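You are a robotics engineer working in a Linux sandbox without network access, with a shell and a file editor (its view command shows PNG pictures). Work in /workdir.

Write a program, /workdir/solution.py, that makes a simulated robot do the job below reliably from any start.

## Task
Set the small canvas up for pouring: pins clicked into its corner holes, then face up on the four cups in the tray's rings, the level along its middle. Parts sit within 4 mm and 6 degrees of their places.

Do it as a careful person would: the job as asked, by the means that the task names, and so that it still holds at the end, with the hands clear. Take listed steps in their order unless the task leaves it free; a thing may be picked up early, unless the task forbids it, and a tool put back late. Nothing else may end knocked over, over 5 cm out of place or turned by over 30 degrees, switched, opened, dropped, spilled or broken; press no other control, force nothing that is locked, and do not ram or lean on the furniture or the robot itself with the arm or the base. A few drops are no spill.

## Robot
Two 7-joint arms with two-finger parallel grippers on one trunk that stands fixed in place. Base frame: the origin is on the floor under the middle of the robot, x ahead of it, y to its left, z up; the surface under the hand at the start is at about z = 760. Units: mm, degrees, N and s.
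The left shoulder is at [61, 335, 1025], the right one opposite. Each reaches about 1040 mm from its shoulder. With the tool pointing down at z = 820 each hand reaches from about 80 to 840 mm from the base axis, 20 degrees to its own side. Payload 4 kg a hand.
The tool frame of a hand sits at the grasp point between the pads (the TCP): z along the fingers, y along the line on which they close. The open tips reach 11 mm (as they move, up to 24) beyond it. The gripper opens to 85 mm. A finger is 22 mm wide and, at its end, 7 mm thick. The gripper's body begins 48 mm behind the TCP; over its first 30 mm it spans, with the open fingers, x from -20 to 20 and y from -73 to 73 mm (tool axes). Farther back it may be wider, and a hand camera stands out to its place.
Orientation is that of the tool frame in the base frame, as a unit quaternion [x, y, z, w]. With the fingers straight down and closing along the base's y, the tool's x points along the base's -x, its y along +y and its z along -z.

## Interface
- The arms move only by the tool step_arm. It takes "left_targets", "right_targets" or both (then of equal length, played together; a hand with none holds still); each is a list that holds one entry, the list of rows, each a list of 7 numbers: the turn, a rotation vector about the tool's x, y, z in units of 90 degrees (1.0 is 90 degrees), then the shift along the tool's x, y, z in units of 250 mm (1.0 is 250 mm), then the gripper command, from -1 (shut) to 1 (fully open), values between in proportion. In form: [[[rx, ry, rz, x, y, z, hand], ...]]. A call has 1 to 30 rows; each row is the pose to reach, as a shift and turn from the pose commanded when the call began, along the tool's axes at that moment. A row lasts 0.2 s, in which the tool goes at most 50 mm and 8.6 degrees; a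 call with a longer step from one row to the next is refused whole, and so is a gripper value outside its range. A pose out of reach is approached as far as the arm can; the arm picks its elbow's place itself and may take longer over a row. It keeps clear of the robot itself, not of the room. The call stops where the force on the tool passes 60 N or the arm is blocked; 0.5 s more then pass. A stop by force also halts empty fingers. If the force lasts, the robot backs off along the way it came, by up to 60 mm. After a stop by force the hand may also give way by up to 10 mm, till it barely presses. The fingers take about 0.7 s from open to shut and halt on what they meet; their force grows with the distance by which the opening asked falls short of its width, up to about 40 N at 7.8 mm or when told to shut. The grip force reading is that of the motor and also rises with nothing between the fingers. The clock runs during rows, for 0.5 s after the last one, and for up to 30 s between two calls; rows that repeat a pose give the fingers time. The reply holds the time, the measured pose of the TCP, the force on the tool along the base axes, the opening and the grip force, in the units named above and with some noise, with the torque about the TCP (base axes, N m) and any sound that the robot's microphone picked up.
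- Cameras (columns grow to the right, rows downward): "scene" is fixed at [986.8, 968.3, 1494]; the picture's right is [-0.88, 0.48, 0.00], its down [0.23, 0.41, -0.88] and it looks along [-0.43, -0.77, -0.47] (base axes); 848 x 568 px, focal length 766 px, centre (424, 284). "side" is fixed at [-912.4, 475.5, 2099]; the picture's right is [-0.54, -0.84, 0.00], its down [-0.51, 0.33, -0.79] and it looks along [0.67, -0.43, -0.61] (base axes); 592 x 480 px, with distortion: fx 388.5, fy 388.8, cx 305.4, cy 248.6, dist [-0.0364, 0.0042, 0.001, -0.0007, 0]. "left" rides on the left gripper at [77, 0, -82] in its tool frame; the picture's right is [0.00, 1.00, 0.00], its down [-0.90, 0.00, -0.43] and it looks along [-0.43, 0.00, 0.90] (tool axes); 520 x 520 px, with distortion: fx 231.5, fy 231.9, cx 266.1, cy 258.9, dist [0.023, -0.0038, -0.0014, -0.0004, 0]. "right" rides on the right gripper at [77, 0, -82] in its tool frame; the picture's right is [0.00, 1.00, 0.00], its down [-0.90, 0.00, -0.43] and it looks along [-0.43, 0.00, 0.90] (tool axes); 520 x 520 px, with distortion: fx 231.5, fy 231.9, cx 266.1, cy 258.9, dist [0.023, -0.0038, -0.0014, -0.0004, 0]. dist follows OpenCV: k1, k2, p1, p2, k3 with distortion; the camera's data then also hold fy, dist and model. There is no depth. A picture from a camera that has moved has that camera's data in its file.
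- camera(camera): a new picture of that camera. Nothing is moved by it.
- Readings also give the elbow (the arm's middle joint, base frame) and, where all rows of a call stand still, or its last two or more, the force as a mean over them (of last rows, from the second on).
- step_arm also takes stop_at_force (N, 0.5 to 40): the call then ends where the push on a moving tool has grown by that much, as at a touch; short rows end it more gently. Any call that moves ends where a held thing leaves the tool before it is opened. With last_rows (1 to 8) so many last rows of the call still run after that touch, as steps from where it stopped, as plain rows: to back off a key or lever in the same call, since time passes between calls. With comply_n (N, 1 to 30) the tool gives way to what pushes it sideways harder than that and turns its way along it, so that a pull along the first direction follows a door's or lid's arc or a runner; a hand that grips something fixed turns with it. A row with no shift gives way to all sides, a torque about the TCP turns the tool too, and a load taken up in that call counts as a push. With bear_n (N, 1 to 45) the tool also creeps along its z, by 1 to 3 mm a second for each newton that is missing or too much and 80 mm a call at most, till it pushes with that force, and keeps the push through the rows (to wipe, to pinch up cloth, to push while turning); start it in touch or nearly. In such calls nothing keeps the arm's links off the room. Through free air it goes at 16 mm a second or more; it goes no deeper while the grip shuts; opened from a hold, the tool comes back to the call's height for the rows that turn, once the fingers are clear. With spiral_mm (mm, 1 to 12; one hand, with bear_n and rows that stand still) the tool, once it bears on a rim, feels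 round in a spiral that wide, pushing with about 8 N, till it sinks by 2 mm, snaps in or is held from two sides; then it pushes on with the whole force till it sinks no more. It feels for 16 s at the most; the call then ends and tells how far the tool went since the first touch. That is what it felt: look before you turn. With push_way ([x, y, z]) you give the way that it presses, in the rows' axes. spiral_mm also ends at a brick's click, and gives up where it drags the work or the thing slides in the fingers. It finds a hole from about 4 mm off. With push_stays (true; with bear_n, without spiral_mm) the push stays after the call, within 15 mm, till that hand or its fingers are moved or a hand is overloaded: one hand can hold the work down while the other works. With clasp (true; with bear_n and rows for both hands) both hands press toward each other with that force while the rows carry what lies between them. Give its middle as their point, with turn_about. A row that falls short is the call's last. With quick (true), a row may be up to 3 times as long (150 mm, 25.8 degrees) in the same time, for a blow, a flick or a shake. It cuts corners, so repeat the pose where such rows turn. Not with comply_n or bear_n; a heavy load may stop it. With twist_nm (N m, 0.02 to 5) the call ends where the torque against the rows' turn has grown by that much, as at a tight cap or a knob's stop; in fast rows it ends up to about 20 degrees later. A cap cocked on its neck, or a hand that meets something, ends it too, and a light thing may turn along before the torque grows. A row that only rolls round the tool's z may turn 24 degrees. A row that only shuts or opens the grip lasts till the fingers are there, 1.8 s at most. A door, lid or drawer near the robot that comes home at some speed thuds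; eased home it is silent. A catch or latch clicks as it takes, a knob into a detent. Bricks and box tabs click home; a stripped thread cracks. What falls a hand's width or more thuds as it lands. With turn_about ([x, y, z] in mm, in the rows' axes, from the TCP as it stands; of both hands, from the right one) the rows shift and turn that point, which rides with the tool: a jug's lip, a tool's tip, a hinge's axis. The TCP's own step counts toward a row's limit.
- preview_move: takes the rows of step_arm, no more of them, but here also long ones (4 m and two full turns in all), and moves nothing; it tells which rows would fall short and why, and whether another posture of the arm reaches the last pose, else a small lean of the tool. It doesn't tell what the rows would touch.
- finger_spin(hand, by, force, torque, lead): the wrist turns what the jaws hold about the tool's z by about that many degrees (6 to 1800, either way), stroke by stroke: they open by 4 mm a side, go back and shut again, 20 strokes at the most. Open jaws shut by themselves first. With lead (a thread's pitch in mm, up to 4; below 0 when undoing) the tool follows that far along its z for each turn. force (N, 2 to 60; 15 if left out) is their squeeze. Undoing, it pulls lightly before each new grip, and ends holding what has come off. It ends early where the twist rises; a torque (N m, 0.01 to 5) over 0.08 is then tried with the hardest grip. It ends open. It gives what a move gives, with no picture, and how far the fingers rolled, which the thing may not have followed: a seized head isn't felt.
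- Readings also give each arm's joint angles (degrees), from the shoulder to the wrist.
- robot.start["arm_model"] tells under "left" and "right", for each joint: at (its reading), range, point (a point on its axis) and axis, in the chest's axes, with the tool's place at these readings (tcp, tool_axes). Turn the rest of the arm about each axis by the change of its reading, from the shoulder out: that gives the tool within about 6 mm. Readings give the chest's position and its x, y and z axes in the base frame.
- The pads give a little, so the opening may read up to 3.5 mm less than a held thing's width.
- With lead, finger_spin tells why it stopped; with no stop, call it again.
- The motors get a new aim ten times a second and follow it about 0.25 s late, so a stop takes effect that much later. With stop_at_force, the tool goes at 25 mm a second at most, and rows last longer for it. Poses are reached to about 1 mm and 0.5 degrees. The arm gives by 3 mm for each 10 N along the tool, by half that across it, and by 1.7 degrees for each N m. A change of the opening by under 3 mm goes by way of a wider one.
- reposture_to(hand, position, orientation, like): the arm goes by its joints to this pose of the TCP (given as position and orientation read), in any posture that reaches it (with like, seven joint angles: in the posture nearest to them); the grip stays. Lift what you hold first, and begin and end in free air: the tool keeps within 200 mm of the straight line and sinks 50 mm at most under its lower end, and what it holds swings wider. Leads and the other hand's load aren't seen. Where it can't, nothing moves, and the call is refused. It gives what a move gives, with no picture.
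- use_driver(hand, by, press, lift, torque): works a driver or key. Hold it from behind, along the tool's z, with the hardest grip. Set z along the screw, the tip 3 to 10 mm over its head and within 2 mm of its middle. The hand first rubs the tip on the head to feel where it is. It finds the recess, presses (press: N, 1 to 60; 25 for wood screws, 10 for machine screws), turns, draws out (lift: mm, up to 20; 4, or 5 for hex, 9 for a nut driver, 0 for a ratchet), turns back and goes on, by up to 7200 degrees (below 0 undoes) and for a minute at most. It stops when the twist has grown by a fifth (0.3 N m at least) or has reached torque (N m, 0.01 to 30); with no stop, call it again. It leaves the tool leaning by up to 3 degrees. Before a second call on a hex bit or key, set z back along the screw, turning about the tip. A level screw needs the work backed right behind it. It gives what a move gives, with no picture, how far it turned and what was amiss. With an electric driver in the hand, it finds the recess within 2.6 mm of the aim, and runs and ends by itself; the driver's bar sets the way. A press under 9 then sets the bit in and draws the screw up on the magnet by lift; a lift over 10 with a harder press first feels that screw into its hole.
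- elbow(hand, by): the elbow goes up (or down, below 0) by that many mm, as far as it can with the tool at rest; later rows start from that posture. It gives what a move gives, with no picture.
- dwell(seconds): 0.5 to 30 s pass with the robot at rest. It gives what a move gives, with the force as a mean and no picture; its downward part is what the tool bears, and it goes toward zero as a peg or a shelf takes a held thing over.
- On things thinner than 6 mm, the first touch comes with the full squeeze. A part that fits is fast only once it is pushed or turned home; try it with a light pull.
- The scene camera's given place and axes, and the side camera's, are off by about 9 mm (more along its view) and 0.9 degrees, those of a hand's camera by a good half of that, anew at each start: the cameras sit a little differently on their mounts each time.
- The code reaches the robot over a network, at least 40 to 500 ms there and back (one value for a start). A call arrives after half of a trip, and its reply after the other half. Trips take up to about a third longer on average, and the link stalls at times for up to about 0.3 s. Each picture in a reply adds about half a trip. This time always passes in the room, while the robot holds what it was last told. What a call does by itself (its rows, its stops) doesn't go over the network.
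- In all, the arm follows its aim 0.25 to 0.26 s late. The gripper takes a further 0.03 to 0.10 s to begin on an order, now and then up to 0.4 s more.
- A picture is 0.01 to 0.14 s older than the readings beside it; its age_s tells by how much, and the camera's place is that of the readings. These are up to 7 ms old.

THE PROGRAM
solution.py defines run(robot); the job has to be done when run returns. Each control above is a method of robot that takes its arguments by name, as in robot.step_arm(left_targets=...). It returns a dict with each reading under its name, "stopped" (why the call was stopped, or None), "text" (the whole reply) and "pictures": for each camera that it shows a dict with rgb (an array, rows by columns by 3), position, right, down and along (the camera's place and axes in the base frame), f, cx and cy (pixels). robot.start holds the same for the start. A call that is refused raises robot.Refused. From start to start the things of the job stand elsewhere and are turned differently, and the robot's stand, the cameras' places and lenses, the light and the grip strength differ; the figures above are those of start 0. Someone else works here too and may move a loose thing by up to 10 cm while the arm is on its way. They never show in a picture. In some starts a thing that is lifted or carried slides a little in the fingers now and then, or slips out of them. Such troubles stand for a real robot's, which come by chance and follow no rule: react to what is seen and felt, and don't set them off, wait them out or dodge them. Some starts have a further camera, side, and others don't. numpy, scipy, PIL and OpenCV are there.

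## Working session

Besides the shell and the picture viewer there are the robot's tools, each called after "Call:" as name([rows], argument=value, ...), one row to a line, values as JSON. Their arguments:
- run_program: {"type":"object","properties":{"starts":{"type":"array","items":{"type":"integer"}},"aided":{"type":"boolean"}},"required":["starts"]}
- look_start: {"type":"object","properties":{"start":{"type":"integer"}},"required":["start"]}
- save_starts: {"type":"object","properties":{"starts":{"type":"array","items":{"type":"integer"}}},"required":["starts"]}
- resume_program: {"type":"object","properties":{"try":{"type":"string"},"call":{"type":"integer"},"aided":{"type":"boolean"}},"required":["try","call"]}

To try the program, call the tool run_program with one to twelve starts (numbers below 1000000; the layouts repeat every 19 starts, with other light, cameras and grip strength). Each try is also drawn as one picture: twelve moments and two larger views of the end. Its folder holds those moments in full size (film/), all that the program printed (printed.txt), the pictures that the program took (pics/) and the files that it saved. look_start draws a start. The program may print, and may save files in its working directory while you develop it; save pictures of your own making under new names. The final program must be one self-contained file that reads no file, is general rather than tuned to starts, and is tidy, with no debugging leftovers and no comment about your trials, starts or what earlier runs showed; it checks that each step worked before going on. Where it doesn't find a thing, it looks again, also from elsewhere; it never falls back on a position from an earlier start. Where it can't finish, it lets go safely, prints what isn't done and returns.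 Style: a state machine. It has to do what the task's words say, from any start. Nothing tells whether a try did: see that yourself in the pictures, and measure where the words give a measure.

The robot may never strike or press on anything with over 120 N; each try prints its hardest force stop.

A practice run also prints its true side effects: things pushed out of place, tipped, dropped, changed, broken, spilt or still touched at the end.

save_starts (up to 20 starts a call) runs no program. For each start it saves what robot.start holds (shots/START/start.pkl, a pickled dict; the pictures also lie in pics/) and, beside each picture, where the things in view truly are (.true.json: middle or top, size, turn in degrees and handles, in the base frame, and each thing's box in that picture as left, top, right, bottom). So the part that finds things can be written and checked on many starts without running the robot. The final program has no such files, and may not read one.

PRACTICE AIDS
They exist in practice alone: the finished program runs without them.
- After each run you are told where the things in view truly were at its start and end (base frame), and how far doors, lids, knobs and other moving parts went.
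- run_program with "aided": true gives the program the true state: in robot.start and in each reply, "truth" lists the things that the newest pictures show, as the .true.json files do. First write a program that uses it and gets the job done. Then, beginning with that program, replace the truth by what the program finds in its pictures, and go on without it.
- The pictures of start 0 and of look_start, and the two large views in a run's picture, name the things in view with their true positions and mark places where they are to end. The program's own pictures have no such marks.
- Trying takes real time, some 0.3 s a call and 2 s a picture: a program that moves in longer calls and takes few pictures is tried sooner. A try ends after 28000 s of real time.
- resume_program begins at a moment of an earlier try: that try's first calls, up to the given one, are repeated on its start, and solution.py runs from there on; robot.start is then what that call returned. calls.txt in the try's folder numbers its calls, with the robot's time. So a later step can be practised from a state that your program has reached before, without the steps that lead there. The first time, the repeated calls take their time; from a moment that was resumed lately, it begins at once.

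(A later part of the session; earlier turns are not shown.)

```bash
cd /workdir && ls && wc -l src/*.py && cat src/00_head.py src/a_geom.py
```

```text
__pycache__
build.py
cal0.pkl
cfg.py
dev.py
dev_stub.py
ed.py
ev.py
harness.py
lg.sh
lib.py
mont.py
mount0.pkl
mounts.pkl
pics
pm.py
runs
rv.py
shots
solution.py
src
st.sh
start0
t1.py
t10.py
t11.py
t12.py
t13.py
t14.py
t15.py
t16.py
t17.py
t18.py
t19.py
t2.py
t20.py
t21.py
t22.py
t23.py
t24.py
t25.py
t26.py
t27.py
t28.py
t29.py
t3.py
t30.py
t31.py
t32.py
t33.py
t34.py
t35.py
t36.py
t37.py
t38.py
t39.py
t3b.py
t4.py
t40.py
t41.py
t42.py
t5.py
t6.py
t7.py
t8.py
t9.py
uv.py
v
    22 src/00_head.py
   101 src/a_geom.py
    83 src/b_kin.py
    76 src/c_room.py
   165 src/d_view.py
   122 src/e_fit.py
   215 src/f_things.py
   131 src/g_pin.py
   207 src/h_arm.py
   129 src/i_scene.py
   147 src/j_grips.py
   714 src/k_job.py
  2112 total
"""Sets a small canvas up for pouring, as a state machine (see Job).

The left hand clicks the four pins into the corner holes of the canvas, which lies face down. The right hand
stands the cups in the tray's rings. The left hand then lifts the canvas and passes it to the right one, which
turns it face up and lays it on the cups. Last, the level is laid along the canvas's middle.

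Everything is found with the hand cameras, by fitting the things' shapes to the pictures. Each step is checked by
sight or touch; after a setback the hands draw back, the table is surveyed again and the job goes on from there.
Units are mm, degrees and N.
"""

from collections import Counter
from dataclasses import dataclass, replace
from enum import Enum, auto
from functools import cached_property, lru_cache
from itertools import product

import cv2
import numpy as np
from scipy import ndimage
from scipy.spatial.transform import Rotation

# ---------------------------------------------------------------- geometry

UP = np.array([0.0, 0.0, 1.0])


def unit(v):
    v = np.asarray(v, float)
    return v / np.maximum(np.linalg.norm(v, axis=-1, keepdims=True), 1e-12)


def turn(axis, degrees):
    """Rotation matrices about one axis, by one angle or an array of them."""
    return Rotation.from_rotvec(np.multiply.outer(np.radians(degrees), unit(axis))).as_matrix()


def rot_y(degrees):
    return turn([0, 1, 0], degrees)


def rot_z(degrees):
    return turn(UP, degrees)


def rotvec(matrix):
    """Rotation vector in degrees."""
    return Rotation.from_matrix(matrix).as_rotvec(degrees=True)


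def heading(degrees):
    a = np.radians(degrees)
    return np.stack([np.cos(a), np.sin(a), np.zeros_like(a)], -1)


def azimuth(v):
    return float(np.degrees(np.arctan2(v[1], v[0])))


def wrap(degrees, period=360.0):
    return (degrees + period / 2) % period - period / 2


def angle_between(a, b):
    return float(np.degrees(np.arccos(np.clip(unit(a) @ unit(b), -1, 1))))


def align(a, b):
    """The smallest rotation that takes direction a to direction b."""
    return Rotation.align_vectors([unit(b)], [unit(a)])[0].as_matrix()


def hand_down(yaw, lean=0.0):
    """Tool axes with the camera on the side of `yaw`; a positive lean lifts the camera's side."""
    return rot_z(yaw) @ np.diag([1.0, -1.0, -1.0]) @ rot_y(lean)


class Pose:
    """A rigid frame: place p and axes R (columns)."""

    def __init__(self, p=(0, 0, 0), R=None):
        self.p = np.array(p, float)
        self.R = np.eye(3) if R is None else np.array(R, float)

    def __matmul__(self, other):
        return Pose(self.p + self.R @ other.p, self.R @ other.R)

    def inv(self):
        return Pose(-self.R.T @ self.p, self.R.T)

    def out(self, points):
        """Own coordinates to outer ones."""
        return np.asarray(points, float) @ self.R.T + self.p

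    def into(self, points):
        return (np.asarray(points, float) - self.p) @ self.R

    def shifted(self, by):
        return Pose(self.p + by, self.R)

    def raised(self, height):
        return self.shifted(height * UP)

    def back(self, distance):
        return self.shifted(-distance * self.R[:, 2])

    def nudged(self, x):
        """Shifted (mm) and turned (degrees) in its own axes by the six numbers x."""
        return self @ Pose(x[:3], Rotation.from_rotvec(x[3:], degrees=True).as_matrix())

    def gap(self, other):
        """Distance in mm and angle in degrees."""
        return np.linalg.norm(self.p - other.p), np.linalg.norm(rotvec(self.R.T @ other.R))

    def toward(self, other, share):
        w = rotvec(self.R.T @ other.R) * share
        return Pose(self.p + share * (other.p - self.p), self.R @ Rotation.from_rotvec(w, degrees=True).as_matrix())

    @property
    def yaw(self):
        return azimuth(self.R[:, 0])
```

```bash
cd /workdir && cat src/k_job.py | head -520
```

```text
# ---------------------------------------------------------------- the job

class State(Enum):
    SURVEY = auto()
    CHOOSE = auto()
    PICK_PIN = auto()
    TURN_PIN = auto()
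    SEAT_PIN = auto()
    PRESS_PIN = auto()
    PICK_CUP = auto()
    STAND_CUP = auto()
    PLACE_CUP = auto()
    LIFT_CANVAS = auto()
    PASS_CANVAS = auto()
    LAY_CANVAS = auto()
    REGRIP_CANVAS = auto()
    PICK_LEVEL = auto()
    STAND_LEVEL = auto()
    LAY_LEVEL = auto()
    CHECK = auto()
    RECOVER = auto()
    FINISH = auto()
    GIVE_UP = auto()
    DONE = auto()


def first(options, failure):
    option = next(iter(options), None)
    if option is None:
        raise Setback(failure)
    return option


def require(condition, failure):
    if not condition:
        raise Setback(failure)


class Job:
    """The state machine. Each state is a method of the same name that returns the next state."""

    MOST_SETBACKS, MOST_VISITS = 12, 24

    def __init__(self, robot):
        self.rig = Rig(robot)
        self.left, self.right = self.arms = Arm(self.rig, "left"), Arm(self.rig, "right")
        self.scene = Scene()
        self.state = State.SURVEY
        self.clicked = set()                # corners whose pin is known to be home
        self.setbacks, self.visits = 0, Counter()

    def advance(self):
        self.visits[self.state] += 1
        if self.state is not State.CHOOSE and self.visits[self.state] > self.MOST_VISITS:
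            self.state = State.GIVE_UP
        try:
            self.state = getattr(self, self.state.name.lower())()
        except Setback as setback:
            self.setbacks += 1
            print(f"{self.state.name}: {setback}")
            self.state = State.RECOVER if self.setbacks < self.MOST_SETBACKS else State.GIVE_UP

    # ------------------------------------------------------------ looking round

    def look_round(self):
        """Pictures of the whole table, each time from slightly different places."""
        scene, views = self.scene, []
        shift = 35 * (self.setbacks % 3 > 0) * heading(137.0 * self.setbacks)
        for arm in self.arms:
            self.park(arm)
        for arm in self.arms:
            if arm.held != "canvas":
                for x, y, lean in ((480, 380, 5), (630, 380, 8), (630, 130, 8), (480, 130, 5)):
                    arm.travel(Pose([x, y * arm.sign, 1060] + shift, hand_down(0, lean)), scene.blocks(), rest=2)
                    views.append(arm.look())
                    for holder in self.arms:
                        if holder.held:
                            views[-1].hide((holder.pose @ holder.hold).out(LOADS[holder.held]))
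                self.park(arm)
        return views

    def survey(self):
        scene, views = self.scene, self.look_round()
        if scene.tray is None:
            self.calibrate(find_tray(views))
        scene.board = scene.board or find_board(views)
        require(scene.board, "the board isn't in sight")
        if self.holder("canvas"):
            views += self.free_arm().inspect(scene.tray.p, 280, scene.blocks())
        else:
            scene.canvas = same_way(find_canvas(views), scene.canvas)
            require(scene.canvas, "the canvas isn't in sight")
            scene.cork = find_cork(views, scene.canvas)
            scene.level = None if self.holder("level") else self.search_level(views)
        if not scene.hidden_rings():
            tray = find_tray(views)
            require(tray, "the tray isn't in sight")
            scene.tray = fit(tray_shape, same_way(tray, scene.tray), views, FLAT, (5, 3, 2))[0]
        if not scene.canvas_rests_on_cups():
            scene.cups = self.search_cups(views)
        if face_down(scene.canvas):
            scene.filled = {corner for corner in range(4) if pin_in_hole(views, scene.hole(corner))}
            self.clicked &= scene.filled
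            scene.pins = find_pins(views, scene.may_hold_loose_pin)
        return State.CHOOSE

    def calibrate(self, tray):
        """Find how each hand camera sits on its mount, from pictures of the tray's rings."""
        require(tray, "the tray isn't in sight")
        blocks = [Block(tray.p, 0, [230, 900], 825), Block(tray.p + [420, 0, 0], 0, [240, 900], 895)]
        for arm in self.arms:
            views = arm.inspect(tray.p, 230, blocks, 5, spin=0.5)
            arm.travel(arm.home, blocks)
            arm.mount[:] = 0
            tray, share = fit(tray_shape, tray, views, [10, 10, 0.2, 0, 0, 4], (14, 8, 4, 2, 2), arm.mount)
            require(share > 0.8, f"the {arm.side} camera's pictures of the tray don't agree")
        self.scene.tray = tray

    def choose(self):
        """The next step, from what is known of the table and the hands."""
        scene = self.scene
        if self.holder("pin"):
            return State.TURN_PIN
        if self.holder("cup"):
            return self.cup_step()
        if self.holder("level"):
            return self.level_step()
        if self.holds_bar():
            return State.PASS_CANVAS
        if face_down(scene.canvas) and len(self.clicked) < 4:
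            return State.PRESS_PIN if scene.filled - self.clicked else State.PICK_PIN
        if not scene.cups_stand() and not scene.hidden_rings():
            return State.PICK_CUP
        if self.holder("canvas"):
            return State.LAY_CANVAS
        if face_down(scene.canvas):
            return State.LIFT_CANVAS
        if not scene.cups_stand() or not sits(scene.canvas, scene.canvas_place(), self.tolerance(State.REGRIP_CANVAS)):
            return State.REGRIP_CANVAS
        if not sits(scene.level, scene.level_place(), self.tolerance(State.LAY_LEVEL)):
            return State.PICK_LEVEL
        return State.FINISH

    def tolerance(self, state):
        """How far off its place a thing may be left: well within what the task allows, unless that has failed twice."""
        return 2.5 if self.visits[state] < 2 else 4.0

    def recover(self):
        """Draw the hands back from whatever they were at."""
        if self.right.held == "canvas" and self.right.holds():
            self.left.held = None
        for arm in self.arms:
            if not arm.holds():
                arm.held = None
                if arm.opening < arm.width + 8:
                    arm.set_fingers(min(OPEN, max(arm.width, arm.grasp_width) + 14))
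                if arm.pose.R[2, 2] > -0.4:
                    arm.move(arm.pose.back(50), Arm.SLOW)
            if arm.pose.p[2] < 920 or arm.pose.R[2, 2] < -0.4 and arm.pose.p[2] < 1000:
                arm.rise(50)
        return State.PASS_CANVAS if self.holds_bar() else State.SURVEY

    def finish(self):
        for arm in self.arms:
            self.park(arm)
        print("The canvas is set up for pouring.")
        return State.DONE

    def give_up(self):
        """Put down what the hands hold, take them away, and tell what is missing."""
        scene = self.scene
        for arm in self.arms:
            try:
                if arm.holds():
                    self.put_down(arm)
                arm.rise(max(0.0, arm.home.p[2] - arm.pose.p[2]))
            except Setback as setback:
                print(f"While letting go: {setback}")
        cups_stand = scene.tray is not None and scene.cups_stand()
        canvas_sits = cups_stand and sits(scene.canvas, scene.canvas_place())
        steps = {"pins in the canvas": len(self.clicked) == 4, "cups in the rings": cups_stand,
                 "canvas on the cups": canvas_sits,
                 "level on the canvas": canvas_sits and sits(scene.level, scene.level_place())}
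        print("Not done:", ", ".join(step for step, done in steps.items() if not done) or "parking the hands")
        return State.DONE

    # ------------------------------------------------------------ taking and leaving

    def take(self, arm, grip, name, still_there):
        """Come down on a thing, look once more, and shut the fingers on it."""
        arm.opening = grip.opening
        arm.travel(grip.tool.raised(45), self.scene.blocks(), then=[grip.tool], rest=2)
        require(still_there(arm.look()), f"the {name} has moved")
        require(arm.lower(grip.tool.raised(14), 5) < 4, f"something is in the way to the {name}")
        arm.settle(grip.tool.raised(14))
        require(arm.lower(grip.tool, 4) < 3, f"the fingers don't get round the {name}")
        arm.settle(grip.tool, 1.0)
        self.shut(arm, name, grip, Pose((grip.tool @ grip.hold).p, arm.pose.R @ grip.hold.R))

    def shut(self, arm, name, grip, thing):
        """Shut the fingers on a thing; they draw it to their middle."""
        arm.set_fingers(max(0.0, grip.width - grip.squeeze))
        require(abs(arm.width - grip.width + 1) < grip.play and arm.width > arm.opening + 2, f"the fingers missed the {name}")
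        arm.held, arm.hold, arm.grasp_width = name, arm.pose.inv() @ thing, arm.width
        arm.hold.p[1] = grip.hold.p[1]

    def placing(self, arm, pose, opening, yaws=range(0, 360, 15), least=0.8):
        """The tool pose that brings the held thing to a pose with the least turning."""
        options = [replace(grip, merit=-0.05 * arm.pose.gap(grip.tool)[1]) for grip in placings(arm.hold, pose, opening, yaws)]
        return first(clear_grips(arm, options, self.scene.blocks(), least), f"the {arm.held} can't be brought to its place").tool

    def set_down(self, arm, place, force, tolerance):
        """Bring the held thing to a pose from above, until it bears on what is under it. Tells how high it stays."""
        home = place @ arm.hold.inv()
        arm.move(home.raised(11), Arm.SLOW)
        arm.settle(home.raised(10))
        for tries_left in (3, 2, 1, 0):
            arm.lower(home.raised(-3), force)
            if np.linalg.norm((arm.pose.p - home.p)[:2]) < tolerance or not tries_left:
                return arm.pose.p[2] - home.p[2]
            arm.move(home.shifted([0, 0, max(arm.pose.p[2] - home.p[2], 0) + 6]), Arm.SLOW)

    def release(self, arm, opening, rise=45):
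        """Open the fingers and take them away: a level hand goes back first."""
        arm.held = None
        arm.set_fingers(opening)
        if arm.pose.R[2, 2] > -0.4:
            arm.move(arm.pose.back(50), Arm.SLOW)
        arm.rise(rise)

    def put_down(self, arm):
        """Set the held thing down, turned as it is, on the freest place in reach."""
        skin, thing = arm.skin() @ arm.pose.R.T, arm.pose @ arm.hold
        offset = (arm.pose.p - thing.p) * [1, 1, 0] - skin[:, 2].min() * UP
        poses = (Pose(place + offset, arm.pose.R) for place in self.scene.free_places(thing.p, 80, 0))
        pose = first((pose for pose in poses if reach_ease(arm, pose) > 0), f"there is no place for the {arm.held}")
        arm.travel(pose.raised(40), self.scene.blocks(), then=[pose])
        arm.lower(pose.raised(-3), 2)
        self.release(arm, min(OPEN, arm.width + 18))

    def holder(self, name):
        return next((arm for arm in self.arms if arm.held == name), None)

    def holds_bar(self):
        """Whether the left hand holds the canvas from above."""
        return self.left.held == "canvas" and abs(self.left.hold.R[2, 2]) > 0.7

    def free_arm(self):
        return next(arm for arm in (self.right, self.left) if not arm.held)

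    def other(self, arm):
        return self.right if arm is self.left else self.left

    def park(self, arm):
        """Take a hand out of the way; what it holds stays over the table, and the canvas level."""
        scene = self.scene
        if arm.held == "canvas":
            scene.hovering, laying = [], self.laying(arm, arm.hold)
            require(laying, "the tray is out of reach")
            waits = (laying.shifted([0, arm.sign * aside, height]) for aside in (290, 240, 190) for height in (30, 60))
            wait = first((wait for wait in waits if arm.kin.plan([wait, laying])[0] > 0
                          and clearance(scene.blocks(), wait.out(arm.skin())) > 15), "the canvas has no place to wait")
            if arm.pose.gap(wait)[0] > 10:
                arm.travel(wait, scene.blocks(), then=[laying], margin=12)
            scene.hovering = [arm.room_taken()]
        elif arm.pose.gap(arm.home)[0] > 30:
            arm.travel(arm.home.shifted([130 * bool(arm.held), 0, 0]), scene.blocks())

    def look_at_load(self, arm, views, shape, slack, good):
        """Measure how far the held thing has slid between the pads. Tells whether it was seen well enough."""
        thing, share = refit(shape, arm.pose @ arm.hold, views, slack, good + 0.25)
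        if share > good:
            arm.hold = arm.pose.inv() @ thing
        return share > good

    # ------------------------------------------------------------ pins

    def look_at_pin(self, pin):
        scene = self.scene
        views = self.left.inspect(pin.p, 185, scene.blocks(), 3)
        near = find_pins(views, scene.may_hold_loose_pin, centre=pin.p[:2], half=(55, 55))
        scene.pins = near + [other for other in scene.pins if np.abs(other.p - pin.p).max() > 50
                             and all(other.gap(new)[0] > 12 for new in near)]
        return first(sorted(near, key=lambda new: new.gap(pin)[0]), "the pin is no longer where it was seen")

    def slanting_grip(self, pin):
        """A grip with which the pin can go straight into a hole."""
        return next(clear_grips(self.left, pin_grips(pin, (45, 35, 55)), self.scene.blocks(pin)), None)

    def steep_grip(self, pin):
        """Any grip with which the pin can be laid down better."""
        across = list(pin_grips(pin, (0, 20, -20, -45), (7, 4.5, 3), (0, 13, -13), (0, 8, -8)))
        lengthwise, blocks = list(pin_end_grips(pin)), self.scene.blocks(pin)
        return next((replace(grip, play=6.5) for least in (1.2, 0.3) for grips in (across, lengthwise)
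                     for grip in clear_grips(self.left, grips, blocks, least)), None)

    def pick_pin(self):
        scene, arm = self.scene, self.left

        def handiness(pin):
            slanting = self.slanting_grip(pin)
            grip = slanting or self.steep_grip(pin)
            return grip.merit + 20 * bool(slanting) if grip else -np.inf

        def still_there(view):
            seen, merit = PinOutlines([view], pin.p).fit(pin, [2, 2, 0.3, 0, 1, 4], (1.0, 0.5))
            return merit > 0.3 and seen.gap(pin)[0] < 3

        require(scene.pins, "no loose pin is in sight")
        pin = self.look_at_pin(max(scene.pins, key=handiness))
        grip = self.slanting_grip(pin)
        direct = grip is not None and grip.merit > 10
        if not direct:
            grip = self.steep_grip(pin)
            require(grip, "the fingers have no room round the pin")
        self.take(arm, grip, "pin", still_there)
        scene.pins.remove(pin)
        arm.rise(30)
        return State.SEAT_PIN if direct else State.TURN_PIN

    def look_at_canvas(self):
        scene = self.scene
        views = self.left.inspect(scene.canvas.p, 235, scene.blocks(), 2, (-12, 0, 12, 25))
        canvas, share = refit(canvas_back_shape, scene.canvas, views, [6, 6, 0.3, 0.3, 0.3, 3], 0.75)
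        require(share > 0.55, "the canvas is no longer where it was seen")
        scene.canvas = canvas
        return views

    def turn_pin(self):
        """Lay the held pin on a free place, pointing so that a slanting grip can take it."""
        scene, arm = self.scene, self.left
        blocks, opening = scene.blocks(), max(30, arm.width + 12)

        def layings():
            for place in scene.free_places(arm.pose.p, 47, 22):
                for yaw in (180, 225, 135, 270, 90):
                    pin = pin_pose(place + (PIN_RADIUS + 0.6) * UP, heading(yaw))
                    swings = [pin_pose(pin.p, heading(yaw + by)) for by in (-15, 15)]
                    if all(next(clear_grips(arm, pin_grips(swung, (45,), (7,)), blocks), None) for swung in swings):
                        yield from ((pin, grip) for grip in clear_grips(arm, placings(arm.hold, pin, opening, [0]), blocks))

        pin, laying = first(layings(), "there is no free place for the pin")
        arm.travel(laying.tool.raised(25), blocks, then=[laying.tool], rest=2)
        self.look_at_load(arm, [arm.look()], held_pin_shape, [1, 0.3, 0.5, 0, 0, 0], 0.6)
        arm.lower((pin @ arm.hold.inv()).raised(-1.5), 2)
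        self.release(arm, opening)
        scene.pins.append(pin)
        return State.PICK_PIN

    def seat_pin(self):
        scene, arm = self.scene, self.left
        corner = max(set(range(4)) - scene.filled, key=lambda i: np.linalg.norm(scene.hole(i) - arm.kin.shoulder))
        self.look_at_canvas()
        home = self.placing(arm, pin_pose(scene.hole(corner) + PIN_HALF * UP, -UP), 30, least=-4)
        upright = home.R @ arm.hold.R
        arm.travel(home.shifted(34 * UP - 42 * heading(azimuth(home.R[:, 2]))), scene.blocks(), then=[home], rest=2)
        view = arm.look()
        self.look_at_load(arm, [view], held_pin_shape, [0.5, 1.5, 2, 0, 4, 6], 0.6)
        scene.canvas, share = fit(corner_shape(corner), scene.canvas, [view], [1, 1, 0, 0, 0, 0.1], (4, 2))
        require(share > 0.35, "the canvas has moved")
        home = Pose(scene.hole(corner) + PIN_HALF * UP, upright) @ arm.hold.inv()
        arm.move(home.raised(32), Arm.CARRY, rest=0)
        needle = PIN_TIP - PIN_HALF
        arm.move(home.raised(needle + 4), Arm.SLOW)
        arm.settle(home.raised(needle + 2.5), 0.5)
        snaps = self.rig.snaps
        try:
            if arm.lower(home.raised(-4), 7) - 4 > needle - 3.5:
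                arm.step([Pose()] * 3, bear_n=9, spiral_mm=4, push_way=(arm.pose.R.T @ -UP).tolist())
            entered = arm.pose.p[2] - home.p[2] < needle - 3.5
            if entered and self.rig.snaps == snaps:
                arm.lower(home.raised(-20), 14)
        except Setback:
            self.release(arm, 30)       # a needle that is in its hole would lift the canvas along
            raise
        require(entered, "the needle doesn't find its hole")
        scene.filled.add(corner)
        if self.rig.snaps > snaps:
            self.clicked.add(corner)
        self.release(arm, 30)
        return State.CHOOSE

    def press_pin(self):
        """Press a pin ever harder until it clicks; if it never does, it has to be seen to be home already."""
        scene, arm = self.scene, self.left
        corner = min(scene.filled - self.clicked)
        pin = pin_in_hole(self.look_at_canvas(), scene.hole(corner))
        require(pin, "the pin isn't in its hole")
        knob = pin.out([-PIN_HALF, 0, 0])
        press = first(clear_grips(arm, pin_presses(knob + 4 * UP), scene.blocks(), -2), "the pin's knob is out of reach").tool
        arm.opening, snaps = 0.0, self.rig.snaps
        arm.travel(press.raised(15), scene.blocks(), then=[press])
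        arm.settle(press.raised(5), 1.0)
        for force in (18, 26, 34, 40):
            if self.rig.snaps == snaps:
                arm.lower(press.raised(-30), force)
        arm.rise(45)
        if self.rig.snaps == snaps:
            pin = pin_in_hole(self.look_at_canvas(), scene.hole(corner))
            require(pin and pin.p[2] - PIN_HALF - scene.hole(corner)[2] < 1.5, "the pin doesn't click home")
        self.clicked.add(corner)
        return State.CHOOSE

    # ------------------------------------------------------------ cups

    def refit_tray(self, views):
        tray, share = refit(tray_shape, self.scene.tray, views, [3, 3, 0, 0, 0, 1.5], 0.5)
        require(share > 0.3 and tray.gap(self.scene.tray)[0] < 6, "the tray is no longer where it was seen")
        self.scene.tray = tray

    def free_ring(self):
        """The farthest ring that lacks its cup and isn't covered by another."""
        scene = self.scene
        free = [corner for corner in range(4)
                if all(np.linalg.norm((cup.p - scene.ring(corner))[:2]) > 2 * CUP_RIM + 8 for cup in scene.cups)]
        return max(free, key=lambda corner: np.linalg.norm(scene.ring(corner) - self.right.kin.shoulder), default=None)

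    def search_cups(self, views):
        """The cups that aren't in a hand; if some are missing, the tray is looked at closely as well."""
        scene, count = self.scene, 4 - bool(self.holder("cup"))
        cups = find_cups(views, scene.is_work_area, count)
        if len(cups) + len(scene.hidden_rings()) < count:
            blocks = scene.blocks() + [Block(scene.tray.p, 0, [200, 500], 860)]
            cups = find_cups(views + self.free_arm().inspect(scene.tray.p, 300, blocks, 3), scene.is_work_area, count)
        return cups

    def cup_step(self):
        """A cup that is held from above can go into a ring; one held aslant has to be stood up first."""
        return State.PLACE_CUP if self.holder("cup").hold.R[2, 2] < -0.82 else State.STAND_CUP

    def pick_cup(self):
        scene = self.scene
        require(len(scene.cups) == 4, "a cup isn't in sight")
        seen = min(scene.loose_cups(), key=lambda cup: min(np.linalg.norm(cup.p - scene.ring(i)) for i in range(4)))
        arms = [arm for arm in (self.right, self.left) if not arm.held]
        self.park(self.other(arms[0]))
        cup, share = fit_cup(seen, arms[0].inspect(seen.p, 205, scene.blocks()))
        require(share > 0.55, "the cup is no longer where it was seen")
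        scene.cups.remove(seen)
        corner, blocks = self.free_ring(), scene.blocks()
        scene.cups.append(cup)
        if cup not in scene.loose_cups():
            return State.CHOOSE

        def can_finish(arm, hold):
            require(corner is not None, "no ring is free")
            place = Pose(scene.ring(corner) + CUP_HALF * UP)
            return next(clear_grips(arm, placings(hold, place, 64, range(0, 360, 30)), blocks), None)

        def still_there(view):
            seen, share = fit(shape_of_cup(cup), cup, [view], [1, 1, 1, 0.3, 0.3, 0], (4, 2))
            return share > 0.35 and seen.gap(cup)[0] < 3

        grips = list(cup_grips(cup) if upright(cup) else tipped_cup_grips(cup))
        arm, grip = first(((arm, grip) for arm in arms for grip in clear_grips(arm, grips, blocks, 2)
                           if not upright(cup) or can_finish(arm, grip.hold)), "the cup can't be taken")
        self.park(self.other(arm))
        self.take(arm, grip, "cup", still_there)
        scene.cups.remove(cup)
        arm.rise(25)
        return self.cup_step()

    def stand_cup(self):
        """Stand the held cup on a free place, or else lay it there with its rim away from the robot."""
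        scene, arm = self.scene, self.holder("cup")
        blocks, places = scene.blocks(), scene.free_places(arm.pose.p, 70, 40)[:40]
        lying = rot_z(180) @ CUP_ON_SIDE @ rot_z(-azimuth(arm.hold.R[2]))
        ways = ((np.eye(3), range(0, 360, 20)), (lying, (0, 30, -30)))
        tool = first((grip.tool for axes, yaws in ways for place in places for grip in
                      clear_grips(arm, placings(arm.hold, Pose(place + CUP_HALF * UP, axes), 72, yaws), blocks, 3)),
                     "there is no free place for the cup")
        arm.travel(tool.raised(22), blocks, then=[tool])
        arm.lower(tool.raised(-4), 1.5)
        scene.cups.append(tool @ arm.hold)
        self.release(arm, 72, 60)
        return State.PICK_CUP

    def place_cup(self):
        scene, arm, corner = self.scene, self.holder("cup"), self.free_ring()
        require(len(scene.cups) == 3, "a cup isn't in sight")
        if corner is None:
            return State.STAND_CUP
        home = self.placing(arm, Pose(scene.ring(corner) + CUP_HALF * UP), 64)
        arm.travel(home.raised(30), scene.blocks(), then=[home], rest=2)
        view = arm.look()
        self.refit_tray([view])
        require(self.look_at_load(arm, [view], cup_shape, [2, 2, 3, 3, 3, 0], 0.3), "the cup isn't where the fingers took it")
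        cup = arm.pose @ arm.hold
        place = Pose(scene.ring(corner) + CUP_HALF * UP, align(cup.R[:, 2], UP) @ cup.R)
        self.set_down(arm, place, 3, 1.8)
        self.release(arm, 64, 50)
        cup, share = fit_cup(place, arm.inspect(place.p, 205, scene.blocks() + [Block(place.p, 0, [0, 0], 830, 30)]))
        require(share > 0.55, "the cup doesn't stand where it was put")
        scene.cups.append(cup)
        require(scene.cup_in(corner), "the cup isn't down in its ring")
        return State.CHOOSE

    # ------------------------------------------------------------ the canvas

    def laying(self, arm, hold, before=()):
        """The tool pose that lays a canvas on the cups that is held by an edge; None if the arm can't come there."""
        blocks = self.scene.blocks(self.scene.canvas)
        for yaw in (0, 180):
            tool = self.scene.canvas_place() @ Pose(R=rot_z(yaw)) @ hold.inv()
            from_own_side = tool.R[:, 2] @ [0.5, -arm.sign, 0] > 0
            room = clearance(blocks, np.array([tool.back(by).out(hand_points(36)) for by in (0, 25, 50)]))
            if from_own_side and room >= 5 and arm.kin.plan([*before, tool, tool.back(50)])[0] > 0:
                return tool
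        return None

    def hand_over_plan(self, hold):
        """Where the left hand offers the canvas, how the right one takes it, and which way round that one turns it."""
        scene, left, right = self.scene, self.left, self.right
        blocks = scene.blocks(scene.canvas)
        for (x, y), yaw, height in product(((20, 250), (-30, 220), (60, 220), (0, 150)), (90, -90), (915, 945)):
            station = Pose([*scene.bench.out([x, y, 0])[:2], height], rot_z(yaw))
            offer = station @ hold.inv()
            if not next(clear_grips(left, [Grip(offer, 50, hold)], blocks, 10), None):
                continue
            for swing, up, way in product((0, 15, -15, 30, -30), (1, -1), (1, -1)):
```

```bash
cd /workdir && sed -n 520,720p src/k_job.py
```

```text
            for swing, up, way in product((0, 15, -15, 30, -30), (1, -1), (1, -1)):
                grip = edge_grip(station, 90 + yaw, swing, up)
                poses, skin = rolling(grip.tool, way), np.vstack([hand_points(18), grip.hold.out(LOADS["canvas"])])
                if (clearance(blocks, np.array([pose.out(skin) for pose in poses])) > 15 and hands_apart(offer, grip.tool) >= 25
                        and self.laying(right, grip.hold, [grip.tool.back(60), *poses])):
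                    return offer, grip, way
        return None

    def lift_canvas(self):
        scene, arm = self.scene, self.left
        self.park(self.other(arm))
        self.check_cups(arm.inspect(scene.tray.p, 290, scene.blocks()))
        self.look_at_canvas()
        canvas = scene.canvas
        grip = first((grip for grip in clear_grips(arm, bar_grips(canvas), scene.blocks()) if self.hand_over_plan(grip.hold)),
                     "the canvas can't be taken")
        self.take(arm, grip, "canvas",
                  lambda view: fit(canvas_back_shape, canvas, [view], [0.5, 0.5, 0, 0, 0, 0.2], [3])[1] > 0.4)
        scene.canvas = None
        arm.move(arm.pose.raised(12), Arm.SLOW)
        return State.PASS_CANVAS

    def pass_canvas(self):
        """The right hand takes the canvas from the left one and turns it face up."""
        scene, left, right = self.scene, self.left, self.right
        plan = self.hand_over_plan(left.hold)
        require(plan, "the canvas can't be handed over")
        offer, grip, way = plan
        blocks = scene.blocks()
        left.travel(offer, blocks, rest=2)
        right.opening = 56
        right.travel(grip.tool.back(70), blocks, then=rolling(grip.tool, way), rest=2)
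        require(self.look_at_load(left, [left.look()], canvas_back_shape, [3, 3, 2, 3, 3, 2], 0.35),
                "the canvas isn't where the fingers took it")
        canvas = left.pose @ left.hold
        self.reach_round_edge(right, canvas @ grip.hold.inv())
        self.shut(right, "canvas", grip, canvas)
        self.release(left, 50, 70)
        left.travel(left.home, blocks + [right.room_taken()])
        right.follow(rolling(right.pose, way), Arm.CARRY)
        return State.CHOOSE

    def reach_round_edge(self, arm, tool):
        arm.move(tool.back(35), Arm.CARRY)
        require(not arm.move(tool, Arm.SLOW, stop_at_force=4), f"the {arm.side} fingers don't get round the canvas")
        arm.settle(tool, 1.2)

    def lay_canvas(self):
        """One hand lays the canvas on the cups while the other one watches."""
        scene, arm = self.scene, self.holder("canvas")
        watcher, scene.hovering = self.other(arm), []
        home = self.laying(arm, arm.hold)
        require(home, "the tray is out of reach")
        place = home @ arm.hold
        self.park(watcher)
        arm.travel(home.raised(26), scene.blocks(), then=[home], margin=10)
        for _ in range(3):
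            before, views = arm.hold, watcher.inspect(place.p, 260, scene.blocks() + [arm.room_taken()])
            require(self.look_at_load(arm, views, canvas_face_shape, [4, 4, 2, 2, 2, 3], 0.5),
                    "the canvas isn't where the fingers took it")
            if max(before.gap(arm.hold)) < 1.5:
                break
            arm.move((place @ arm.hold.inv()).raised(14), Arm.SLOW)
        require(self.set_down(arm, place, 1.5, 1.4) < 6, "something is in the way of the canvas")
        scene.canvas = arm.pose @ arm.hold
        self.release(arm, 36, 90)
        return State.CHECK

    def check_cups(self, views):
        """Make sure that the cups still stand in their rings."""
        scene = self.scene
        if not scene.hidden_rings():
            self.refit_tray(views)
            for cup in scene.cups:
                seen, share = fit(cup_shape, cup, views, [1, 1, 0.3, 1, 1, 0], (3, 2))
                require(share > 0.35 and seen.gap(cup)[0] < 4, "a cup has left its ring")

    def check(self):
        """Measure how canvas and level sit."""
        scene, arm = self.scene, self.left
        self.park(self.other(arm))
        views = arm.inspect(scene.canvas_place().p, 260, scene.blocks(), 3)
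        canvas, share = refit(canvas_face_shape, scene.canvas, views, [4, 4, 2, 2, 2, 3])
        require(share > 0.5, "the canvas isn't where it was put")
        scene.canvas = canvas
        if sits(scene.level, scene.level_place(), 30, 30):
            scene.level = self.search_level(views, centre=canvas.p[:2], half=(130, 130))
            require(scene.level, "the level isn't where it was put")
        return State.CHOOSE

    def regrip_canvas(self):
        """Take the canvas again that lies face up, but not in its place."""
        scene = self.scene
        self.park(self.right)
        canvas, share = refit(canvas_face_shape, scene.canvas, self.left.inspect(scene.canvas.p, 270, scene.blocks(), 3),
                              [4, 4, 3, 3, 3, 3])
        require(share > 0.5, "the canvas is no longer where it was seen")
        scene.canvas, flat = canvas, Pose(canvas.p, align(canvas.R[:, 2], -UP) @ canvas.R)
        blocks, lift = scene.blocks(canvas), max(20, scene.canvas_place().p[2] + 15 - canvas.p[2])

        def can_finish(arm, grip):
            lifted = flat.raised(lift) @ grip.hold.inv()
            way = [grip.tool.back(70), grip.tool.back(35), grip.tool, grip.tool.toward(lifted, 0.5), lifted]
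            return hand_room(blocks, way, [grip.opening] * 3 + [22] * 2).min() > -2 and self.laying(arm, grip.hold, way)

        options = ((arm, grip) for least in (3, 0) for arm in (self.right, self.left)
                   for grip in clear_grips(arm, edge_grips(canvas), blocks, least) if can_finish(arm, grip))
        arm, grip = first(options, "the canvas's edge is out of reach")
        self.park(self.other(arm))
        arm.opening = grip.opening
        arm.travel(grip.tool.back(70), scene.blocks(), then=[grip.tool], margin=10)
        self.reach_round_edge(arm, grip.tool)
        arm.set_fingers(0)
        arm.move(flat.raised(lift) @ grip.hold.inv(), Arm.SLOW)
        self.shut(arm, "canvas", grip, arm.pose @ grip.hold)
        cups_are_sure, scene.canvas = scene.canvas_rests_on_cups(), None
        return State.LAY_CANVAS if cups_are_sure else State.SURVEY

    # ------------------------------------------------------------ the level

    def search_level(self, views, **area):
        """The level on the face-up canvas, or else on table, board or tray."""
        canvas, finds = self.scene.canvas, [find_level(views, self.scene.support, **area)]
        if canvas and not face_down(canvas):
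            finds.append(find_level(views, lambda _: canvas.p[2] + CANVAS[2], canvas.p[:2], half=(130, 130)))
        level, merit = best_of(finds)
        return level if merit > 0.65 else None

    def level_step(self):
        """A level that is held by its sides can be laid; one held by top and bottom has to be stood up first."""
        return State.LAY_LEVEL if abs(self.holder("level").hold.R[1, 1]) > 0.7 else State.STAND_LEVEL

    def level_standings(self, arm, hold):
        """Ways to stand the level on the canvas with the fingers just beyond its edge."""
        scene = self.scene
        grips = []
        for x, y, yaw in product((-1, 1), (-1, 1), (0, 90, 180, 270)):
            held_end = rot_z(yaw)[:, 0] * np.sign(hold.inv().p[0])
            place = np.array([x, y, 0]) * (CANVAS - 30) * np.abs(np.cross(UP, held_end)) + held_end * (CANVAS - 39)
            grips.append(Grip(scene.level_place() @ Pose(place, rot_z(yaw)) @ hold.inv(), 46, hold))
        return clear_grips(arm, grips, scene.blocks(scene.level), 3)

    def pick_level(self):
        scene = self.scene
        require(scene.level, "the level isn't in sight")
        arms = sorted(self.arms, key=lambda arm: np.linalg.norm(scene.level.p - arm.kin.shoulder) + 100 * arm.sign)
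        self.park(self.other(arms[0]))
        views = arms[0].inspect(scene.level.p, 215, scene.blocks())
        level = self.search_level(views, centre=scene.level.p[:2], half=(120, 120))
        require(level, "the level is no longer where it was seen")
        scene.level = level
        blocks = scene.blocks(level)

        def can_finish(arm, hold):
            onward = (clear_grips(arm, placings(hold, scene.level_place(), 40, (0, 180)), blocks) if upright(level)
                      else self.level_standings(arm, hold))
            return next(onward, None)

        grips = list(level_grips(level, (0, 12, -12) if upright(level) else (58, -58)))
        arm, grip = first(((arm, grip) for arm in arms for grip in clear_grips(arm, grips, blocks) if can_finish(arm, grip.hold)),
                          "the level can't be taken")
        self.park(self.other(arm))
        self.take(arm, grip, "level",
                  lambda view: fit(level_shape, level, [view], [0.5, 0.5, 0, 0, 0, 0.2], [3])[1] > 0.3)
        scene.level = None
        arm.rise(25)
        return self.level_step()

    def stand_level(self):
        scene, arm = self.scene, self.holder("level")
        home = first(self.level_standings(arm, arm.hold), "the level can't be stood up").tool
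        arm.travel(home.raised(20), scene.blocks(), then=[home, home.back(50)], margin=12, rest=2)
        place = home @ arm.hold
        self.look_at_load(arm, [arm.look()], level_shape, [3, 2, 0.3, 0.3, 0.3, 3], 0.4)
        self.set_down(arm, place, 1, 3.0)
        scene.level = arm.pose @ arm.hold
        self.release(arm, 46, 70)
        return State.PICK_LEVEL

    def lay_level(self):
        scene, arm = self.scene, self.holder("level")
        home = self.placing(arm, scene.level_place(), 40, (0, 180))
        arm.travel(home.raised(25), scene.blocks(), then=[home], rest=2)
        view, place = arm.look(), home @ arm.hold
        self.look_at_load(arm, [view], level_shape, [3, 0.3, 2, 0.3, 3, 0.3], 0.4)
        self.set_down(arm, place, 1.5, 1.4)
        scene.level = arm.pose @ arm.hold
        self.release(arm, 40, 50)
        return State.CHECK


def run(robot):
    job = Job(robot)
    while job.state is not State.DONE:
        job.advance()
```

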